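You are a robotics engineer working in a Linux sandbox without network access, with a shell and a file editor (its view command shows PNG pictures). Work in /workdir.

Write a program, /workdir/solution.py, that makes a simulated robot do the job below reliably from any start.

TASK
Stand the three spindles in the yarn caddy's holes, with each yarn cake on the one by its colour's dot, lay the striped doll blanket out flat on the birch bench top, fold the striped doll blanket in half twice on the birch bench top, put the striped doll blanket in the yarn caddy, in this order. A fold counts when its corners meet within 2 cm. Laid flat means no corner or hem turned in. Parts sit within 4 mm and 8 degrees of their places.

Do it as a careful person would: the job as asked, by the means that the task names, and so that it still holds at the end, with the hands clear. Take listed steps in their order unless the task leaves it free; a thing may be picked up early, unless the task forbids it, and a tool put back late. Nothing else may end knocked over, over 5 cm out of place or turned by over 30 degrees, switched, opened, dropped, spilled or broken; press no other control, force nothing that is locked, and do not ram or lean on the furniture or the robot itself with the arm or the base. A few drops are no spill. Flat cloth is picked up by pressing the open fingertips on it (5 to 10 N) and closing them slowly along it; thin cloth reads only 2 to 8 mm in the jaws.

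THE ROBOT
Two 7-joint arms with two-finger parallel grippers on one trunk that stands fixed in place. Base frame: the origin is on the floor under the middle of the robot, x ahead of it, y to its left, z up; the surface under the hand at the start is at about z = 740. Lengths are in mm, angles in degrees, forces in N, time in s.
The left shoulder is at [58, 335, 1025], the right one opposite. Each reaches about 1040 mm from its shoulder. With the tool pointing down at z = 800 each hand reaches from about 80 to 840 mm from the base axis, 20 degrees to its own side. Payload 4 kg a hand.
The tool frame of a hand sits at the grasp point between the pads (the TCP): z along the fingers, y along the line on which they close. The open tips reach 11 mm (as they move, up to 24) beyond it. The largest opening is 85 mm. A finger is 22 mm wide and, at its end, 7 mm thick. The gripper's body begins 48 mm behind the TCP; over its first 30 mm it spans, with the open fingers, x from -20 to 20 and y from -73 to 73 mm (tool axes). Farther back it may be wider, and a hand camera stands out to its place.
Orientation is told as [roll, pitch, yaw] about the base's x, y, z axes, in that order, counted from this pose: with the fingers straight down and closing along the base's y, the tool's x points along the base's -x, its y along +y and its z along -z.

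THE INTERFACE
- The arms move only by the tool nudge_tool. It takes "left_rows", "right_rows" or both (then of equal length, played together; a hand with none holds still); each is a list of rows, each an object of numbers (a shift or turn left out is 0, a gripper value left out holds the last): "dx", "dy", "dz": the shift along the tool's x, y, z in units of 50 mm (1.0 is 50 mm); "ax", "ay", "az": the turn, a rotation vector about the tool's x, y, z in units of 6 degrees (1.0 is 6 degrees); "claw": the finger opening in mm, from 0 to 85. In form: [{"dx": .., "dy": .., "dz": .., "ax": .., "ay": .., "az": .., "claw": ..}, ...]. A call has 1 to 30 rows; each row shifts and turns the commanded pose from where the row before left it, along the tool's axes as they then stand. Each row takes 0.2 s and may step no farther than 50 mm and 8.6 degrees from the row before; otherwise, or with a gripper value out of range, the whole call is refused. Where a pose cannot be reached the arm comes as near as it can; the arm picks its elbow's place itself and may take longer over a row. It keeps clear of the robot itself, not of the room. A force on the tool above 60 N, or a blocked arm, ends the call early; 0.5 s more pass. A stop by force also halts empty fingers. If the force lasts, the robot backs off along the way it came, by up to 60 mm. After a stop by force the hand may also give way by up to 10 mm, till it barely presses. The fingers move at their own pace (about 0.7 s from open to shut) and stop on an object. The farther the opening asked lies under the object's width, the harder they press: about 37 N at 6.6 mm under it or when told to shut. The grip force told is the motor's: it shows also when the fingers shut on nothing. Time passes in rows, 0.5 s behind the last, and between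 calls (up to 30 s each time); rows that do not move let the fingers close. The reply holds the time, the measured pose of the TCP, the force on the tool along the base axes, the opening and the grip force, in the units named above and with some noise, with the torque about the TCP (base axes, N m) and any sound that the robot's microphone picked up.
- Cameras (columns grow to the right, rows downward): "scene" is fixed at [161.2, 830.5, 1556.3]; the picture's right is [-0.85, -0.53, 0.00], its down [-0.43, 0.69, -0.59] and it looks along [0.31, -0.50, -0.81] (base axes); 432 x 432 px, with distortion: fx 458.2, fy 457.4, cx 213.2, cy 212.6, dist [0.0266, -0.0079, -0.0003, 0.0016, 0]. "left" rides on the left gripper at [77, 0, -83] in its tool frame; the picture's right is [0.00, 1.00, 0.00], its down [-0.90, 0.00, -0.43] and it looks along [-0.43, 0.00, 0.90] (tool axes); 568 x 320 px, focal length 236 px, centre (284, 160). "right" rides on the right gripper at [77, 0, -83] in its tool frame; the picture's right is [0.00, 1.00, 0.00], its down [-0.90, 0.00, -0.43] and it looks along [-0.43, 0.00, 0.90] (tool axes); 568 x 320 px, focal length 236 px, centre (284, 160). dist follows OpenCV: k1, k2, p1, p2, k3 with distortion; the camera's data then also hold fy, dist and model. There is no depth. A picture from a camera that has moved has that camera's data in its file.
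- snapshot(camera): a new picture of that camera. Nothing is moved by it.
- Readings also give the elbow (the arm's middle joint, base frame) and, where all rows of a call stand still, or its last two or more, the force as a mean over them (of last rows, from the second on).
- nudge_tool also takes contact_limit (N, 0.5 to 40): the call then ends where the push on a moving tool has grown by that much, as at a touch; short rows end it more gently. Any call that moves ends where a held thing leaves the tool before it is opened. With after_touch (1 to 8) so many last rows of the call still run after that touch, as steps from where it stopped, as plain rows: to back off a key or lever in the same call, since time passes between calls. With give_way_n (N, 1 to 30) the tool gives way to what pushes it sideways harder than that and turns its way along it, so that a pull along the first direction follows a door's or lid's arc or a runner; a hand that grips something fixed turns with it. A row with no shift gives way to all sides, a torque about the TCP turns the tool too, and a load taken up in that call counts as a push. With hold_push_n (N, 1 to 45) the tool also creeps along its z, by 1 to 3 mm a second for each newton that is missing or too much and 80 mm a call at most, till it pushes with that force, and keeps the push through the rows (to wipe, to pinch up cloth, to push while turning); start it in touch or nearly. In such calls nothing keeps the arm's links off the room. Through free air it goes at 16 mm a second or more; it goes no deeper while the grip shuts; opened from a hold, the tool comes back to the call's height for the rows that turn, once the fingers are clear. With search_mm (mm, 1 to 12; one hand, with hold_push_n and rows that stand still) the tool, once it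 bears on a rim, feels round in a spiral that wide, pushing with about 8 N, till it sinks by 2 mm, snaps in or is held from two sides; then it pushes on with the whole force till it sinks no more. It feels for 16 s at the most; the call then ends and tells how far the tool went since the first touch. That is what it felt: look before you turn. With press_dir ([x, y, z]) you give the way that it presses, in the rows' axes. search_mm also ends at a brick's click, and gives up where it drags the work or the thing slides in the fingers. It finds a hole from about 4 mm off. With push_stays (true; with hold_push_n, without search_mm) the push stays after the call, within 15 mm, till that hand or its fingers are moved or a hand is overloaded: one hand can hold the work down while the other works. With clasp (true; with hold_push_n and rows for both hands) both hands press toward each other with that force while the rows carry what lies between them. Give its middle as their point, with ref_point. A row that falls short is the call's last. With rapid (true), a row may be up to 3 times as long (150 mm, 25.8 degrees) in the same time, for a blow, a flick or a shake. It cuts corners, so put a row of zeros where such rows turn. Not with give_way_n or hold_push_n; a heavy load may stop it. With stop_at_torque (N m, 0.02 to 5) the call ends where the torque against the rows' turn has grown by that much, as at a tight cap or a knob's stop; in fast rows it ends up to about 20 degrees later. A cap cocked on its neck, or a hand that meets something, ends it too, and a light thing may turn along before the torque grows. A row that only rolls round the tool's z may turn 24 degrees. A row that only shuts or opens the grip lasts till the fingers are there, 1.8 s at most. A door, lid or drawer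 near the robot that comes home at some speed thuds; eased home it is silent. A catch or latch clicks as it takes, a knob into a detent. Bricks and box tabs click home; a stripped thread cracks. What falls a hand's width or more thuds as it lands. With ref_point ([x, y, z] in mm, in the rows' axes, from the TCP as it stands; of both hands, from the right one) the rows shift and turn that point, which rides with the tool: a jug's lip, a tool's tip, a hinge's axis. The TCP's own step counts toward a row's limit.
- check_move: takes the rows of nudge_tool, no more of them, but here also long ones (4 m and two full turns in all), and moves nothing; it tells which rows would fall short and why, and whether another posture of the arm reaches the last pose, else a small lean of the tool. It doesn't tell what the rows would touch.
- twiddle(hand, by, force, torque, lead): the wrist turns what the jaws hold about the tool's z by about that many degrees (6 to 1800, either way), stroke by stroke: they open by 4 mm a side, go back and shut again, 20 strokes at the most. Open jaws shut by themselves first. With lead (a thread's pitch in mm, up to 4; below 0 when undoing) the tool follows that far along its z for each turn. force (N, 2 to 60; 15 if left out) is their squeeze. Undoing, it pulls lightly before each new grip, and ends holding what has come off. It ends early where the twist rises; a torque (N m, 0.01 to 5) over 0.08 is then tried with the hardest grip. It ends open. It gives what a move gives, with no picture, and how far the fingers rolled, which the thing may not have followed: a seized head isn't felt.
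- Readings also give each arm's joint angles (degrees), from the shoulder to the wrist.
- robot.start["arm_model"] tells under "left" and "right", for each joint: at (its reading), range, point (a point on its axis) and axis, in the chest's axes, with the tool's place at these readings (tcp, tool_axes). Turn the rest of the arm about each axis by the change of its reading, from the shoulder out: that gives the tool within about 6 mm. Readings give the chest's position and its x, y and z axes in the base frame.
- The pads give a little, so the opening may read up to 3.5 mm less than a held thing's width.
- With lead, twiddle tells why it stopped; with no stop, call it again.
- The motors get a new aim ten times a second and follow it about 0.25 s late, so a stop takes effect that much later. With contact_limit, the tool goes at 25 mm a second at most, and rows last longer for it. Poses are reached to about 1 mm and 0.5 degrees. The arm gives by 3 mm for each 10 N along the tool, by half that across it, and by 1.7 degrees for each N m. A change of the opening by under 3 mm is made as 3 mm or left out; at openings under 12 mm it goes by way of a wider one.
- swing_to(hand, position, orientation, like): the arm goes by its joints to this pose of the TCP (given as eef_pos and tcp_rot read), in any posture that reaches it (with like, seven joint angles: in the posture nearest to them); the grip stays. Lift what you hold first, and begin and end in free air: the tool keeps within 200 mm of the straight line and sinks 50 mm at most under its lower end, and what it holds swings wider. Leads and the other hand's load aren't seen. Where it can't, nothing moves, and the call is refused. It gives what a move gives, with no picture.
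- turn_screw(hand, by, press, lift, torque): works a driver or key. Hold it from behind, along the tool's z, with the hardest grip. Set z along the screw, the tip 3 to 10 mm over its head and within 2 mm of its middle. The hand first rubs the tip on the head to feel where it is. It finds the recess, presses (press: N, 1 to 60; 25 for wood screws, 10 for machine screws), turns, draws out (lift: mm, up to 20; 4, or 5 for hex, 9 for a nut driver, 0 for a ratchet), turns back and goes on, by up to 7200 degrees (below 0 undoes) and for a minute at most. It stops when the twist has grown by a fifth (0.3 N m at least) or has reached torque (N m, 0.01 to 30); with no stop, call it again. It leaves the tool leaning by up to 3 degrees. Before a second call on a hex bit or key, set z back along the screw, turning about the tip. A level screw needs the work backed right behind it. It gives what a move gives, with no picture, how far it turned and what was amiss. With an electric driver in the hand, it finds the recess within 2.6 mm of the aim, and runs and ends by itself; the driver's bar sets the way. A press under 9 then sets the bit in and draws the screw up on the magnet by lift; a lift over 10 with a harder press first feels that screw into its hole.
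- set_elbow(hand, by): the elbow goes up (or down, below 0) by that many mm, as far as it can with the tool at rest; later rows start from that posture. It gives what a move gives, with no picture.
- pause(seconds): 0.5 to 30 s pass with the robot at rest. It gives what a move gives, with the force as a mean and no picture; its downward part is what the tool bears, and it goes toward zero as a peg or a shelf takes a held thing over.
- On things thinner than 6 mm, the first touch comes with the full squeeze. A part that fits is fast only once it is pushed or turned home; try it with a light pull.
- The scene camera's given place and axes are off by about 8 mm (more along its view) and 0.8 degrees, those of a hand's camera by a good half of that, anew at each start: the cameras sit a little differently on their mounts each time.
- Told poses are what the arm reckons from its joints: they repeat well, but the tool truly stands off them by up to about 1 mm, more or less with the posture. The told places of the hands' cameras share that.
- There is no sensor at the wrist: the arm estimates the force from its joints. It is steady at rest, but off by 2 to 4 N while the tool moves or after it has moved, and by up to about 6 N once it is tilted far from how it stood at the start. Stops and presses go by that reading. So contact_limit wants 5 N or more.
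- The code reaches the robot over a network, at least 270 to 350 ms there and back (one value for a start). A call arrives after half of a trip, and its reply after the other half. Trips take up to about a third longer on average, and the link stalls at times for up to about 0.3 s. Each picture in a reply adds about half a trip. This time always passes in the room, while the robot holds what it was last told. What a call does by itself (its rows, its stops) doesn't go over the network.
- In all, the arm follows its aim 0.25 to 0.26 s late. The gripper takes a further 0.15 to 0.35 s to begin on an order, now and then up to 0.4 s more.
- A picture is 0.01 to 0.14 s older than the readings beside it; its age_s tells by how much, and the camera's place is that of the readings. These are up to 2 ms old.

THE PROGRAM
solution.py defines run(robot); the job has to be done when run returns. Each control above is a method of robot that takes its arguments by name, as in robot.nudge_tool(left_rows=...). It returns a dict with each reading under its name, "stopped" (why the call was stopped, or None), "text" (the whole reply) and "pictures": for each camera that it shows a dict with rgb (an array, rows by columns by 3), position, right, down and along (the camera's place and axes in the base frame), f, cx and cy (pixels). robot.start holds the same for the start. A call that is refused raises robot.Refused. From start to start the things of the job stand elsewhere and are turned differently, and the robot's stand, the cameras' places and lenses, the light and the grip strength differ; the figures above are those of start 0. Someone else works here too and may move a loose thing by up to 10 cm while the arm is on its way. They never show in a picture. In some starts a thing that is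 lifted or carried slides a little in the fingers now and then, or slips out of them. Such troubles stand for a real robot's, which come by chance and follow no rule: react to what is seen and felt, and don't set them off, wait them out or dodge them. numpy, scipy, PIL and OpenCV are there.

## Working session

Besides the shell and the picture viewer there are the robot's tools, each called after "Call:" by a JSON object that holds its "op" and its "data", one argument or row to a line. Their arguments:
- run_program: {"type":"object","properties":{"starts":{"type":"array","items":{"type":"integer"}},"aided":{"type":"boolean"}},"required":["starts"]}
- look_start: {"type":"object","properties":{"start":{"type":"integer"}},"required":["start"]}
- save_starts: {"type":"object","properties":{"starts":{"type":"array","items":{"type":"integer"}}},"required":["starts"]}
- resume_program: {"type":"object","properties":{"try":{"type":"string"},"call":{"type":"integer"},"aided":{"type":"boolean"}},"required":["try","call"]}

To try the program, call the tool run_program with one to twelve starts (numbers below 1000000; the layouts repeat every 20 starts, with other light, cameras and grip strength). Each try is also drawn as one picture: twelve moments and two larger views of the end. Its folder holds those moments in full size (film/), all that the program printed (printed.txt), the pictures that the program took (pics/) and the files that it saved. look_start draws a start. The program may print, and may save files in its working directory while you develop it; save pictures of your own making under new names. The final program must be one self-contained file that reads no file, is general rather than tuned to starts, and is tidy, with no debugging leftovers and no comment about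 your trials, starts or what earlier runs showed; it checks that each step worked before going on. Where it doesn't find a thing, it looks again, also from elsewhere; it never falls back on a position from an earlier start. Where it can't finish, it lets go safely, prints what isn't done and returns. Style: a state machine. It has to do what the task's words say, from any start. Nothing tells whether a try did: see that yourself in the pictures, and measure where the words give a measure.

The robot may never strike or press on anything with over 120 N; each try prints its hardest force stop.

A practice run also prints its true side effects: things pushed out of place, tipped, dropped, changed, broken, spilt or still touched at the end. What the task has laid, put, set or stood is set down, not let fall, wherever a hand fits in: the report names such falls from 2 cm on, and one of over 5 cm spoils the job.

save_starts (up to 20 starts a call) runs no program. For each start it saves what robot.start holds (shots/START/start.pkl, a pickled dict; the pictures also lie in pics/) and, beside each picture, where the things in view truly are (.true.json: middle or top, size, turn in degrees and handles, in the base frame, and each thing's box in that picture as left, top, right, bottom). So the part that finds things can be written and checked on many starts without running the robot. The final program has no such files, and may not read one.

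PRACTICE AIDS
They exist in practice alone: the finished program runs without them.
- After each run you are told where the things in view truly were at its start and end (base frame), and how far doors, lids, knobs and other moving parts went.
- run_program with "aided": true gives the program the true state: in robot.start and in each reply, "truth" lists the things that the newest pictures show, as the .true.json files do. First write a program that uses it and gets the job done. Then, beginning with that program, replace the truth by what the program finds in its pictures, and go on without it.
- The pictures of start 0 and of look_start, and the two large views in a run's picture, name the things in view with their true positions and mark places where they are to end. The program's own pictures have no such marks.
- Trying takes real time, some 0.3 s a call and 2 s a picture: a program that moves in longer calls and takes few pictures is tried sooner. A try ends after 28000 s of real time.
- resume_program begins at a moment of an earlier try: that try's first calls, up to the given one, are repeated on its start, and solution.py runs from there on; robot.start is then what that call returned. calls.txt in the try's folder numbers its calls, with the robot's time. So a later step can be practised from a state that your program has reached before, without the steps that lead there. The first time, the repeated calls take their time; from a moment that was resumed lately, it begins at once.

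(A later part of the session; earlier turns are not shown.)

Call:
{"op": "run_program", "data": {
  "starts": [482,483,484,485,486,487,488,489,490,491,492,493]
}}

```text
start 482: the program ran to its end; ended at 471 s after 193 calls; force stops 0; side effects: none; picture: runs/071_start482/film.png
truly, at the start (base frame, mm): caddy spindle middle [598.0, 674.0, 752.0], turned 156.0 degrees; yarn cake middle [505.0, 613.0, 766.0], turned -24.0 degrees; caddy spindle middle [544.0, 699.0, 752.0], turned 156.0 degrees; yarn cake middle [432.0, 646.0, 766.0], turned -24.0 degrees; caddy spindle middle [489.0, 723.0, 752.0], turned 156.0 degrees; yarn cake middle [578.0, 580.0, 766.0], turned -24.0 degrees; striped doll blanket middle [447.0, 170.0, 765.0], its own corners [[462.0, 151.0, 743.0], [462.0, 260.0, 743.0], [402.0, 236.0, 758.0], [377.0, 44.0, 743.0]], 26% lying open; birch bench top top [635.0, 455.0, 740.0], turned -90.0 degrees; yarn caddy top [525.0, 658.0, 746.0], turned 156.0 degrees; yarn caddy middle [507.0, 618.0, 756.0], turned 156.0 degrees; orange jumper middle [663.0, -137.0, 769.0], its own corners (two of the hem, then the upper outer ends) [[769.0, -144.0, 744.0], [565.0, -208.0, 743.0], [609.0, -148.0, 743.0], [660.0, -86.0, 743.0]], the middle of its top edge [694.0, -192.0, 741.0], 17% lying open
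truly, at the end (base frame, mm): caddy spindle middle [458.0, 511.0, 793.0], turned 20.0 degrees; yarn cake middle [531.0, 478.0, 790.0], turned -40.0 degrees; caddy spindle middle [531.0, 478.0, 793.0], turned 12.0 degrees; yarn cake middle [458.0, 512.0, 790.0], turned -40.0 degrees; caddy spindle middle [386.0, 544.0, 793.0], turned -150.0 degrees; yarn cake middle [387.0, 544.0, 790.0], turned -9.0 degrees; striped doll blanket middle [526.0, 670.0, 762.0], its own corners [[617.0, 691.0, 749.0], [618.0, 673.0, 764.0], [625.0, 686.0, 758.0], [628.0, 679.0, 753.0]], 25% lying open; birch bench top top [635.0, 455.0, 740.0], turned -90.0 degrees; yarn caddy top [525.0, 658.0, 746.0], turned 156.0 degrees; yarn caddy middle [507.0, 618.0, 756.0], turned 156.0 degrees
The job is done.

start 483: the program ran to its end; ended at 831 s after 308 calls; force stops 0; side effects: none; picture: runs/071_start483/film.png
truly, at the start (base frame, mm): caddy spindle middle [554.0, 401.0, 752.0], turned 108.0 degrees; yarn cake middle [446.0, 429.0, 766.0], turned -72.0 degrees; caddy spindle middle [535.0, 458.0, 752.0], turned 108.0 degrees; yarn cake middle [421.0, 505.0, 766.0], turned -72.0 degrees; caddy spindle middle [516.0, 515.0, 752.0], turned 108.0 degrees; yarn cake middle [471.0, 353.0, 766.0], turned -72.0 degrees; striped doll blanket middle [397.0, 21.0, 765.0], its own corners [[412.0, 2.0, 743.0], [412.0, 110.0, 743.0], [352.0, 86.0, 758.0], [327.0, -106.0, 743.0]], 26% lying open; birch bench top top [585.0, 305.0, 740.0], turned -90.0 degrees; yarn caddy top [493.0, 444.0, 746.0], turned 108.0 degrees; yarn caddy middle [451.0, 430.0, 756.0], turned 108.0 degrees
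truly, at the end (base frame, mm): caddy spindle middle [339.0, 394.0, 793.0], turned 38.0 degrees; yarn cake middle [363.0, 318.0, 790.0], turned -94.0 degrees; caddy spindle middle [314.0, 470.0, 793.0], turned -179.0 degrees; yarn cake middle [339.0, 394.0, 790.0], turned -87.0 degrees; caddy spindle middle [363.0, 317.0, 793.0], turned 19.0 degrees; yarn cake middle [315.0, 470.0, 790.0], turned -42.0 degrees; striped doll blanket middle [407.0, 10.0, 749.0], its own corners [[453.0, 206.0, 751.0], [482.0, -58.0, 768.0], [375.0, -141.0, 743.0], [519.0, -70.0, 743.0]], 49% lying open; birch bench top top [585.0, 305.0, 740.0], turned -90.0 degrees; yarn caddy top [493.0, 444.0, 746.0], turned 108.0 degrees; yarn caddy middle [451.0, 430.0, 756.0], turned 108.0 degrees
Not done: lay the blanket out flat; fold it in half twice; put it in the caddy.

start 484: the program ran to its end; ended at 406 s after 180 calls; force stops 0; side effects: none; picture: runs/071_start484/film.png
truly, at the start (base frame, mm): caddy spindle middle [650.0, 542.0, 752.0], turned 125.0 degrees; yarn cake middle [539.0, 538.0, 766.0], turned -55.0 degrees; caddy spindle middle [616.0, 591.0, 752.0], turned 125.0 degrees; yarn cake middle [493.0, 604.0, 766.0], turned -55.0 degrees; caddy spindle middle [582.0, 641.0, 752.0], turned 125.0 degrees; yarn cake middle [584.0, 472.0, 766.0], turned -55.0 degrees; striped doll blanket middle [497.0, 121.0, 765.0], its own corners [[512.0, 102.0, 743.0], [512.0, 210.0, 743.0], [452.0, 186.0, 758.0], [427.0, -6.0, 743.0]], 26% lying open; birch bench top top [685.0, 405.0, 740.0], turned -90.0 degrees; yarn caddy top [579.0, 566.0, 746.0], turned 125.0 degrees; yarn caddy middle [543.0, 541.0, 756.0], turned 125.0 degrees
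truly, at the end (base frame, mm): caddy spindle middle [491.0, 408.0, 793.0], turned 11.0 degrees; yarn cake middle [491.0, 409.0, 790.0], turned -71.0 degrees; caddy spindle middle [445.0, 474.0, 793.0], turned -160.0 degrees; yarn cake middle [446.0, 475.0, 790.0], turned -70.0 degrees; caddy spindle middle [401.0, 541.0, 793.0], turned -149.0 degrees; yarn cake middle [401.0, 542.0, 790.0], turned -40.0 degrees; striped doll blanket middle [585.0, 564.0, 762.0], its own corners [[626.0, 539.0, 758.0], [672.0, 524.0, 778.0], [673.0, 530.0, 755.0], [667.0, 523.0, 749.0]], 25% lying open; birch bench top top [685.0, 405.0, 740.0], turned -90.0 degrees; yarn caddy top [579.0, 566.0, 746.0], turned 125.0 degrees; yarn caddy middle [543.0, 541.0, 756.0], turned 125.0 degrees
The job is done.

start 485: the program ran to its end; ended at 435 s after 186 calls; force stops 0; side effects: none; picture: runs/071_start485/film.png
truly, at the start (base frame, mm): caddy spindle middle [504.0, 314.0, 752.0], turned 67.0 degrees; yarn cake middle [441.0, 406.0, 766.0], turned -113.0 degrees; caddy spindle middle [527.0, 369.0, 752.0], turned 67.0 degrees; yarn cake middle [473.0, 480.0, 766.0], turned -113.0 degrees; caddy spindle middle [551.0, 424.0, 752.0], turned 67.0 degrees; yarn cake middle [410.0, 332.0, 766.0], turned -113.0 degrees; striped doll blanket middle [397.0, 20.0, 765.0], its own corners [[412.0, 1.0, 743.0], [412.0, 110.0, 743.0], [352.0, 86.0, 758.0], [327.0, -106.0, 743.0]], 26% lying open; birch bench top top [585.0, 305.0, 740.0], turned -90.0 degrees; yarn caddy top [486.0, 387.0, 746.0], turned 67.0 degrees; yarn caddy middle [446.0, 404.0, 756.0], turned 67.0 degrees
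truly, at the end (base frame, mm): caddy spindle middle [369.0, 524.0, 793.0], turned -160.0 degrees; yarn cake middle [306.0, 377.0, 790.0], turned -113.0 degrees; caddy spindle middle [338.0, 450.0, 793.0], turned 177.0 degrees; yarn cake middle [338.0, 450.0, 790.0], turned -113.0 degrees; caddy spindle middle [306.0, 376.0, 793.0], turned 18.0 degrees; yarn cake middle [369.0, 525.0, 790.0], turned -83.0 degrees; striped doll blanket middle [486.0, 389.0, 762.0], its own corners [[510.0, 290.0, 749.0], [508.0, 300.0, 766.0], [510.0, 296.0, 759.0], [515.0, 290.0, 753.0]], 25% lying open; birch bench top top [585.0, 305.0, 740.0], turned -90.0 degrees; yarn caddy top [487.0, 387.0, 746.0], turned 67.0 degrees; yarn caddy middle [446.0, 404.0, 756.0], turned 67.0 degrees
The job is done.

start 486: the program ran to its end; ended at 720 s after 297 calls; force stops 0; side effects: none; picture: runs/071_start486/film.png
truly, at the start (base frame, mm): caddy spindle middle [526.0, 688.0, 752.0], turned 163.0 degrees; yarn cake middle [441.0, 616.0, 766.0], turned -17.0 degrees; caddy spindle middle [469.0, 706.0, 752.0], turned 163.0 degrees; yarn cake middle [365.0, 640.0, 766.0], turned -17.0 degrees; caddy spindle middle [412.0, 723.0, 752.0], turned 163.0 degrees; yarn cake middle [518.0, 593.0, 766.0], turned -17.0 degrees; striped doll blanket middle [447.0, 171.0, 765.0], its own corners [[462.0, 152.0, 743.0], [462.0, 260.0, 743.0], [402.0, 236.0, 758.0], [377.0, 44.0, 743.0]], 26% lying open; birch bench top top [635.0, 455.0, 740.0], turned -90.0 degrees; yarn caddy top [456.0, 663.0, 746.0], turned 163.0 degrees; yarn caddy middle [443.0, 621.0, 756.0], turned 163.0 degrees
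truly, at the end (base frame, mm): caddy spindle middle [408.0, 509.0, 793.0], turned 30.0 degrees; yarn cake middle [484.0, 485.0, 790.0], turned -32.0 degrees; caddy spindle middle [484.0, 485.0, 793.0], turned 20.0 degrees; yarn cake middle [407.0, 508.0, 790.0], turned -27.0 degrees; caddy spindle middle [332.0, 532.0, 793.0], turned -151.0 degrees; yarn cake middle [331.0, 533.0, 790.0], turned -17.0 degrees; striped doll blanket middle [456.0, 666.0, 762.0], its own corners [[545.0, 706.0, 753.0], [538.0, 710.0, 759.0], [538.0, 694.0, 764.0], [540.0, 706.0, 749.0]], 25% lying open; birch bench top top [635.0, 455.0, 740.0], turned -90.0 degrees; yarn caddy top [456.0, 663.0, 746.0], turned 163.0 degrees; yarn caddy middle [443.0, 621.0, 756.0], turned 163.0 degrees
The job is done.

start 487: the program ran to its end; ended at 441 s after 193 calls; force stops 0; side effects: none; picture: runs/071_start487/film.png
truly, at the start (base frame, mm): caddy spindle middle [519.0, 712.0, 752.0], turned -158.0 degrees; yarn cake middle [499.0, 602.0, 766.0], turned 22.0 degrees; caddy spindle middle [463.0, 689.0, 752.0], turned -158.0 degrees; yarn cake middle [425.0, 572.0, 766.0], turned 22.0 degrees; caddy spindle middle [408.0, 666.0, 752.0], turned -158.0 degrees; yarn cake middle [573.0, 633.0, 766.0], turned 22.0 degrees; striped doll blanket middle [447.0, 170.0, 765.0], its own corners [[462.0, 151.0, 743.0], [462.0, 260.0, 743.0], [402.0, 236.0, 758.0], [377.0, 44.0, 743.0]], 26% lying open; birch bench top top [635.0, 455.0, 740.0], turned -90.0 degrees; yarn caddy top [480.0, 648.0, 746.0], turned -158.0 degrees; yarn caddy middle [497.0, 607.0, 756.0], turned -158.0 degrees
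truly, at the end (base frame, mm): caddy spindle middle [616.0, 528.0, 793.0], turned 2.0 degrees; yarn cake middle [617.0, 529.0, 790.0], turned 7.0 degrees; caddy spindle middle [541.0, 498.0, 793.0], turned 10.0 degrees; yarn cake middle [541.0, 498.0, 790.0], turned 7.0 degrees; caddy spindle middle [468.0, 467.0, 793.0], turned 19.0 degrees; yarn cake middle [469.0, 468.0, 790.0], turned 8.0 degrees; striped doll blanket middle [482.0, 653.0, 761.0], its own corners [[398.0, 691.0, 749.0], [408.0, 709.0, 765.0], [396.0, 693.0, 759.0], [393.0, 696.0, 752.0]], 26% lying open; birch bench top top [635.0, 455.0, 740.0], turned -90.0 degrees; yarn caddy top [480.0, 648.0, 746.0], turned -158.0 degrees; yarn caddy middle [497.0, 607.0, 756.0], turned -158.0 degrees
Setback: the spindle is not where it was seen
The job is done.

start 488: the program ran to its end; ended at 409 s after 181 calls; force stops 0; side effects: none; picture: runs/071_start488/film.png
truly, at the start (base frame, mm): caddy spindle middle [578.0, 372.0, 752.0], turned 93.0 degrees; yarn cake middle [482.0, 428.0, 766.0], turned -87.0 degrees; caddy spindle middle [575.0, 432.0, 752.0], turned 93.0 degrees; yarn cake middle [478.0, 508.0, 766.0], turned -87.0 degrees; caddy spindle middle [573.0, 492.0, 752.0], turned 93.0 degrees; yarn cake middle [486.0, 348.0, 766.0], turned -87.0 degrees; striped doll blanket middle [397.0, 20.0, 765.0], its own corners [[412.0, 1.0, 743.0], [412.0, 110.0, 743.0], [352.0, 86.0, 758.0], [327.0, -106.0, 743.0]], 26% lying open; birch bench top top [585.0, 305.0, 740.0], turned -90.0 degrees; yarn caddy top [531.0, 430.0, 746.0], turned 93.0 degrees; yarn caddy middle [487.0, 428.0, 756.0], turned 93.0 degrees
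truly, at the end (base frame, mm): caddy spindle middle [365.0, 503.0, 793.0], turned -160.0 degrees; yarn cake middle [373.0, 344.0, 790.0], turned -102.0 degrees; caddy spindle middle [369.0, 423.0, 793.0], turned -180.0 degrees; yarn cake middle [369.0, 423.0, 790.0], turned -87.0 degrees; caddy spindle middle [373.0, 343.0, 793.0], turned 17.0 degrees; yarn cake middle [365.0, 502.0, 790.0], turned -58.0 degrees; striped doll blanket middle [535.0, 436.0, 761.0], its own corners [[604.0, 370.0, 749.0], [591.0, 361.0, 764.0], [603.0, 360.0, 758.0], [602.0, 359.0, 753.0]], 25% lying open; birch bench top top [585.0, 305.0, 740.0], turned -90.0 degrees; yarn caddy top [531.0, 430.0, 746.0], turned 93.0 degrees; yarn caddy middle [487.0, 428.0, 756.0], turned 93.0 degrees
The job is done.

start 489: the program ran to its end; ended at 499 s after 208 calls; force stops 0; side effects: none; picture: runs/071_start489/film.png
truly, at the start (base frame, mm): caddy spindle middle [399.0, 497.0, 752.0], turned -175.0 degrees; yarn cake middle [346.0, 399.0, 766.0], turned 5.0 degrees; caddy spindle middle [339.0, 492.0, 752.0], turned -175.0 degrees; yarn cake middle [267.0, 392.0, 766.0], turned 5.0 degrees; caddy spindle middle [279.0, 487.0, 752.0], turned -175.0 degrees; yarn cake middle [426.0, 406.0, 766.0], turned 5.0 degrees; striped doll blanket middle [397.0, -30.0, 765.0], its own corners [[412.0, -49.0, 743.0], [412.0, 60.0, 743.0], [352.0, 36.0, 758.0], [327.0, -156.0, 743.0]], 26% lying open; birch bench top top [585.0, 255.0, 740.0], turned -90.0 degrees; yarn caddy top [342.0, 448.0, 746.0], turned -175.0 degrees; yarn caddy middle [346.0, 404.0, 756.0], turned -175.0 degrees
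truly, at the end (base frame, mm): caddy spindle middle [435.0, 292.0, 793.0], turned 0.0 degrees; yarn cake middle [436.0, 293.0, 790.0], turned -10.0 degrees; caddy spindle middle [355.0, 286.0, 793.0], turned 11.0 degrees; yarn cake middle [356.0, 286.0, 790.0], turned -25.0 degrees; caddy spindle middle [276.0, 279.0, 793.0], turned 23.0 degrees; yarn cake middle [276.0, 279.0, 790.0], turned -25.0 degrees; striped doll blanket middle [337.0, 455.0, 761.0], its own corners [[403.0, 520.0, 749.0], [415.0, 503.0, 763.0], [416.0, 516.0, 758.0], [418.0, 519.0, 752.0]], 25% lying open; birch bench top top [585.0, 255.0, 740.0], turned -90.0 degrees; yarn caddy top [342.0, 448.0, 746.0], turned -175.0 degrees; yarn caddy middle [346.0, 404.0, 756.0], turned -175.0 degrees
The job is done.

start 490: the program ran to its end; ended at 425 s after 179 calls; force stops 0; side effects: none; picture: runs/071_start490/film.png
truly, at the start (base frame, mm): caddy spindle middle [451.0, 552.0, 752.0], turned -132.0 degrees; yarn cake middle [481.0, 445.0, 766.0], turned 48.0 degrees; caddy spindle middle [411.0, 507.0, 752.0], turned -132.0 degrees; yarn cake middle [427.0, 385.0, 766.0], turned 48.0 degrees; caddy spindle middle [371.0, 462.0, 752.0], turned -132.0 degrees; yarn cake middle [534.0, 504.0, 766.0], turned 48.0 degrees; striped doll blanket middle [447.0, 20.0, 765.0], its own corners [[462.0, 1.0, 743.0], [462.0, 110.0, 743.0], [402.0, 86.0, 758.0], [377.0, -106.0, 743.0]], 26% lying open; birch bench top top [635.0, 305.0, 740.0], turned -90.0 degrees; yarn caddy top [444.0, 477.0, 746.0], turned -132.0 degrees; yarn caddy middle [477.0, 448.0, 756.0], turned -132.0 degrees
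truly, at the end (base frame, mm): caddy spindle middle [618.0, 428.0, 793.0], turned -10.0 degrees; yarn cake middle [619.0, 428.0, 790.0], turned 48.0 degrees; caddy spindle middle [565.0, 369.0, 793.0], turned -9.0 degrees; yarn cake middle [565.0, 369.0, 790.0], turned 47.0 degrees; caddy spindle middle [511.0, 310.0, 793.0], turned -9.0 degrees; yarn cake middle [511.0, 310.0, 790.0], turned 18.0 degrees; striped doll blanket middle [448.0, 482.0, 761.0], its own corners [[451.0, 390.0, 749.0], [441.0, 387.0, 763.0], [452.0, 381.0, 758.0], [449.0, 382.0, 753.0]], 26% lying open; birch bench top top [635.0, 305.0, 740.0], turned -90.0 degrees; yarn caddy top [444.0, 477.0, 746.0], turned -132.0 degrees; yarn caddy middle [477.0, 448.0, 756.0], turned -132.0 degrees
The job is done.

start 491: the program ran to its end; ended at 479 s after 202 calls; force stops 0; side effects: none; picture: runs/071_start491/film.png
truly, at the start (base frame, mm): caddy spindle middle [301.0, 485.0, 752.0], turned -90.0 degrees; yarn cake middle [395.0, 425.0, 766.0], turned 90.0 degrees; caddy spindle middle [301.0, 425.0, 752.0], turned -90.0 degrees; yarn cake middle [395.0, 345.0, 766.0], turned 90.0 degrees; caddy spindle middle [301.0, 365.0, 752.0], turned -90.0 degrees; yarn cake middle [395.0, 505.0, 766.0], turned 90.0 degrees; striped doll blanket middle [397.0, 21.0, 765.0], its own corners [[412.0, 2.0, 743.0], [412.0, 110.0, 743.0], [352.0, 86.0, 758.0], [327.0, -106.0, 743.0]], 26% lying open; birch bench top top [585.0, 305.0, 740.0], turned -90.0 degrees; yarn caddy top [346.0, 425.0, 746.0], turned -90.0 degrees; yarn caddy middle [390.0, 425.0, 756.0], turned -90.0 degrees
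truly, at the end (base frame, mm): caddy spindle middle [508.0, 505.0, 793.0], turned -150.0 degrees; yarn cake middle [508.0, 505.0, 790.0], turned 90.0 degrees; caddy spindle middle [508.0, 425.0, 793.0], turned 10.0 degrees; yarn cake middle [509.0, 424.0, 790.0], turned 114.0 degrees; caddy spindle middle [508.0, 345.0, 793.0], turned -2.0 degrees; yarn cake middle [508.0, 345.0, 790.0], turned 56.0 degrees; striped doll blanket middle [354.0, 431.0, 761.0], its own corners [[408.0, 355.0, 749.0], [406.0, 351.0, 764.0], [412.0, 350.0, 758.0], [416.0, 348.0, 753.0]], 25% lying open; birch bench top top [585.0, 305.0, 740.0], turned -90.0 degrees; yarn caddy top [346.0, 425.0, 746.0], turned -90.0 degrees; yarn caddy middle [390.0, 425.0, 756.0], turned -90.0 degrees
Setback: a part does not go home
The job is done.

start 492: the program ran to its end; ended at 440 s after 184 calls; force stops 0; side effects: none; picture: runs/071_start492/film.png
truly, at the start (base frame, mm): caddy spindle middle [380.0, 419.0, 752.0], turned 31.0 degrees; yarn cake middle [382.0, 530.0, 766.0], turned -149.0 degrees; caddy spindle middle [431.0, 450.0, 752.0], turned 31.0 degrees; yarn cake middle [451.0, 572.0, 766.0], turned -149.0 degrees; caddy spindle middle [482.0, 482.0, 752.0], turned 31.0 degrees; yarn cake middle [314.0, 489.0, 766.0], turned -149.0 degrees; striped doll blanket middle [397.0, 170.0, 765.0], its own corners [[412.0, 151.0, 743.0], [412.0, 260.0, 743.0], [352.0, 236.0, 758.0], [327.0, 44.0, 743.0]], 26% lying open; birch bench top top [585.0, 455.0, 740.0], turned -90.0 degrees; yarn caddy top [408.0, 488.0, 746.0], turned 31.0 degrees; yarn caddy middle [385.0, 526.0, 756.0], turned 31.0 degrees; orange jumper middle [613.0, -137.0, 769.0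], its own corners (two of the hem, then the upper outer ends) [[719.0, -144.0, 744.0], [515.0, -208.0, 743.0], [559.0, -148.0, 743.0], [610.0, -86.0, 743.0]], the middle of its top edge [644.0, -192.0, 741.0], 17% lying open
truly, at the end (base frame, mm): caddy spindle middle [392.0, 668.0, 793.0], turned -132.0 degrees; yarn cake middle [255.0, 585.0, 790.0], turned -133.0 degrees; caddy spindle middle [323.0, 626.0, 793.0], turned -139.0 degrees; yarn cake middle [323.0, 627.0, 790.0], turned -134.0 degrees; caddy spindle middle [255.0, 585.0, 793.0], turned -150.0 degrees; yarn cake middle [392.0, 668.0, 790.0], turned -134.0 degrees; striped doll blanket middle [407.0, 489.0, 761.0], its own corners [[498.0, 462.0, 749.0], [491.0, 445.0, 763.0], [504.0, 460.0, 757.0], [502.0, 454.0, 754.0]], 26% lying open; birch bench top top [585.0, 455.0, 740.0], turned -90.0 degrees; yarn caddy top [408.0, 488.0, 746.0], turned 31.0 degrees; yarn caddy middle [385.0, 526.0, 756.0], turned 31.0 degrees
The job is done.

start 493: the program ran to its end; ended at 418 s after 179 calls; force stops 0; side effects: none; picture: runs/071_start493/film.png
truly, at the start (base frame, mm): caddy spindle middle [399.0, 452.0, 752.0], turned -19.0 degrees; yarn cake middle [486.0, 522.0, 766.0], turned 161.0 degrees; caddy spindle middle [456.0, 433.0, 752.0], turned -19.0 degrees; yarn cake middle [561.0, 496.0, 766.0], turned 161.0 degrees; caddy spindle middle [512.0, 414.0, 752.0], turned -19.0 degrees; yarn cake middle [410.0, 547.0, 766.0], turned 161.0 degrees; striped doll blanket middle [447.0, 170.0, 765.0], its own corners [[462.0, 151.0, 743.0], [462.0, 260.0, 743.0], [402.0, 236.0, 758.0], [377.0, 44.0, 743.0]], 26% lying open; birch bench top top [635.0, 455.0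, 740.0], turned -90.0 degrees; yarn caddy top [470.0, 475.0, 746.0], turned -19.0 degrees; yarn caddy middle [484.0, 517.0, 756.0], turned -19.0 degrees; orange jumper middle [663.0, -137.0, 769.0], its own corners (two of the hem, then the upper outer ends) [[769.0, -144.0, 744.0], [565.0, -208.0, 743.0], [609.0, -148.0, 743.0], [660.0, -86.0, 743.0]], the middle of its top edge [694.0, -192.0, 741.0], 17% lying open
truly, at the end (base frame, mm): caddy spindle middle [446.0, 654.0, 793.0], turned -130.0 degrees; yarn cake middle [446.0, 654.0, 790.0], turned 176.0 degrees; caddy spindle middle [521.0, 629.0, 793.0], turned -131.0 degrees; yarn cake middle [521.0, 630.0, 790.0], turned 177.0 degrees; caddy spindle middle [598.0, 604.0, 793.0], turned -127.0 degrees; yarn cake middle [599.0, 603.0, 790.0], turned 161.0 degrees; striped doll blanket middle [472.0, 479.0, 761.0], its own corners [[510.0, 394.0, 749.0], [500.0, 389.0, 764.0], [507.0, 385.0, 758.0], [510.0, 383.0, 753.0]], 25% lying open; birch bench top top [635.0, 455.0, 740.0], turned -90.0 degrees; yarn caddy top [470.0, 475.0, 746.0], turned -19.0 degrees; yarn caddy middle [484.0, 517.0, 756.0], turned -19.0 degrees
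The job is done.
```

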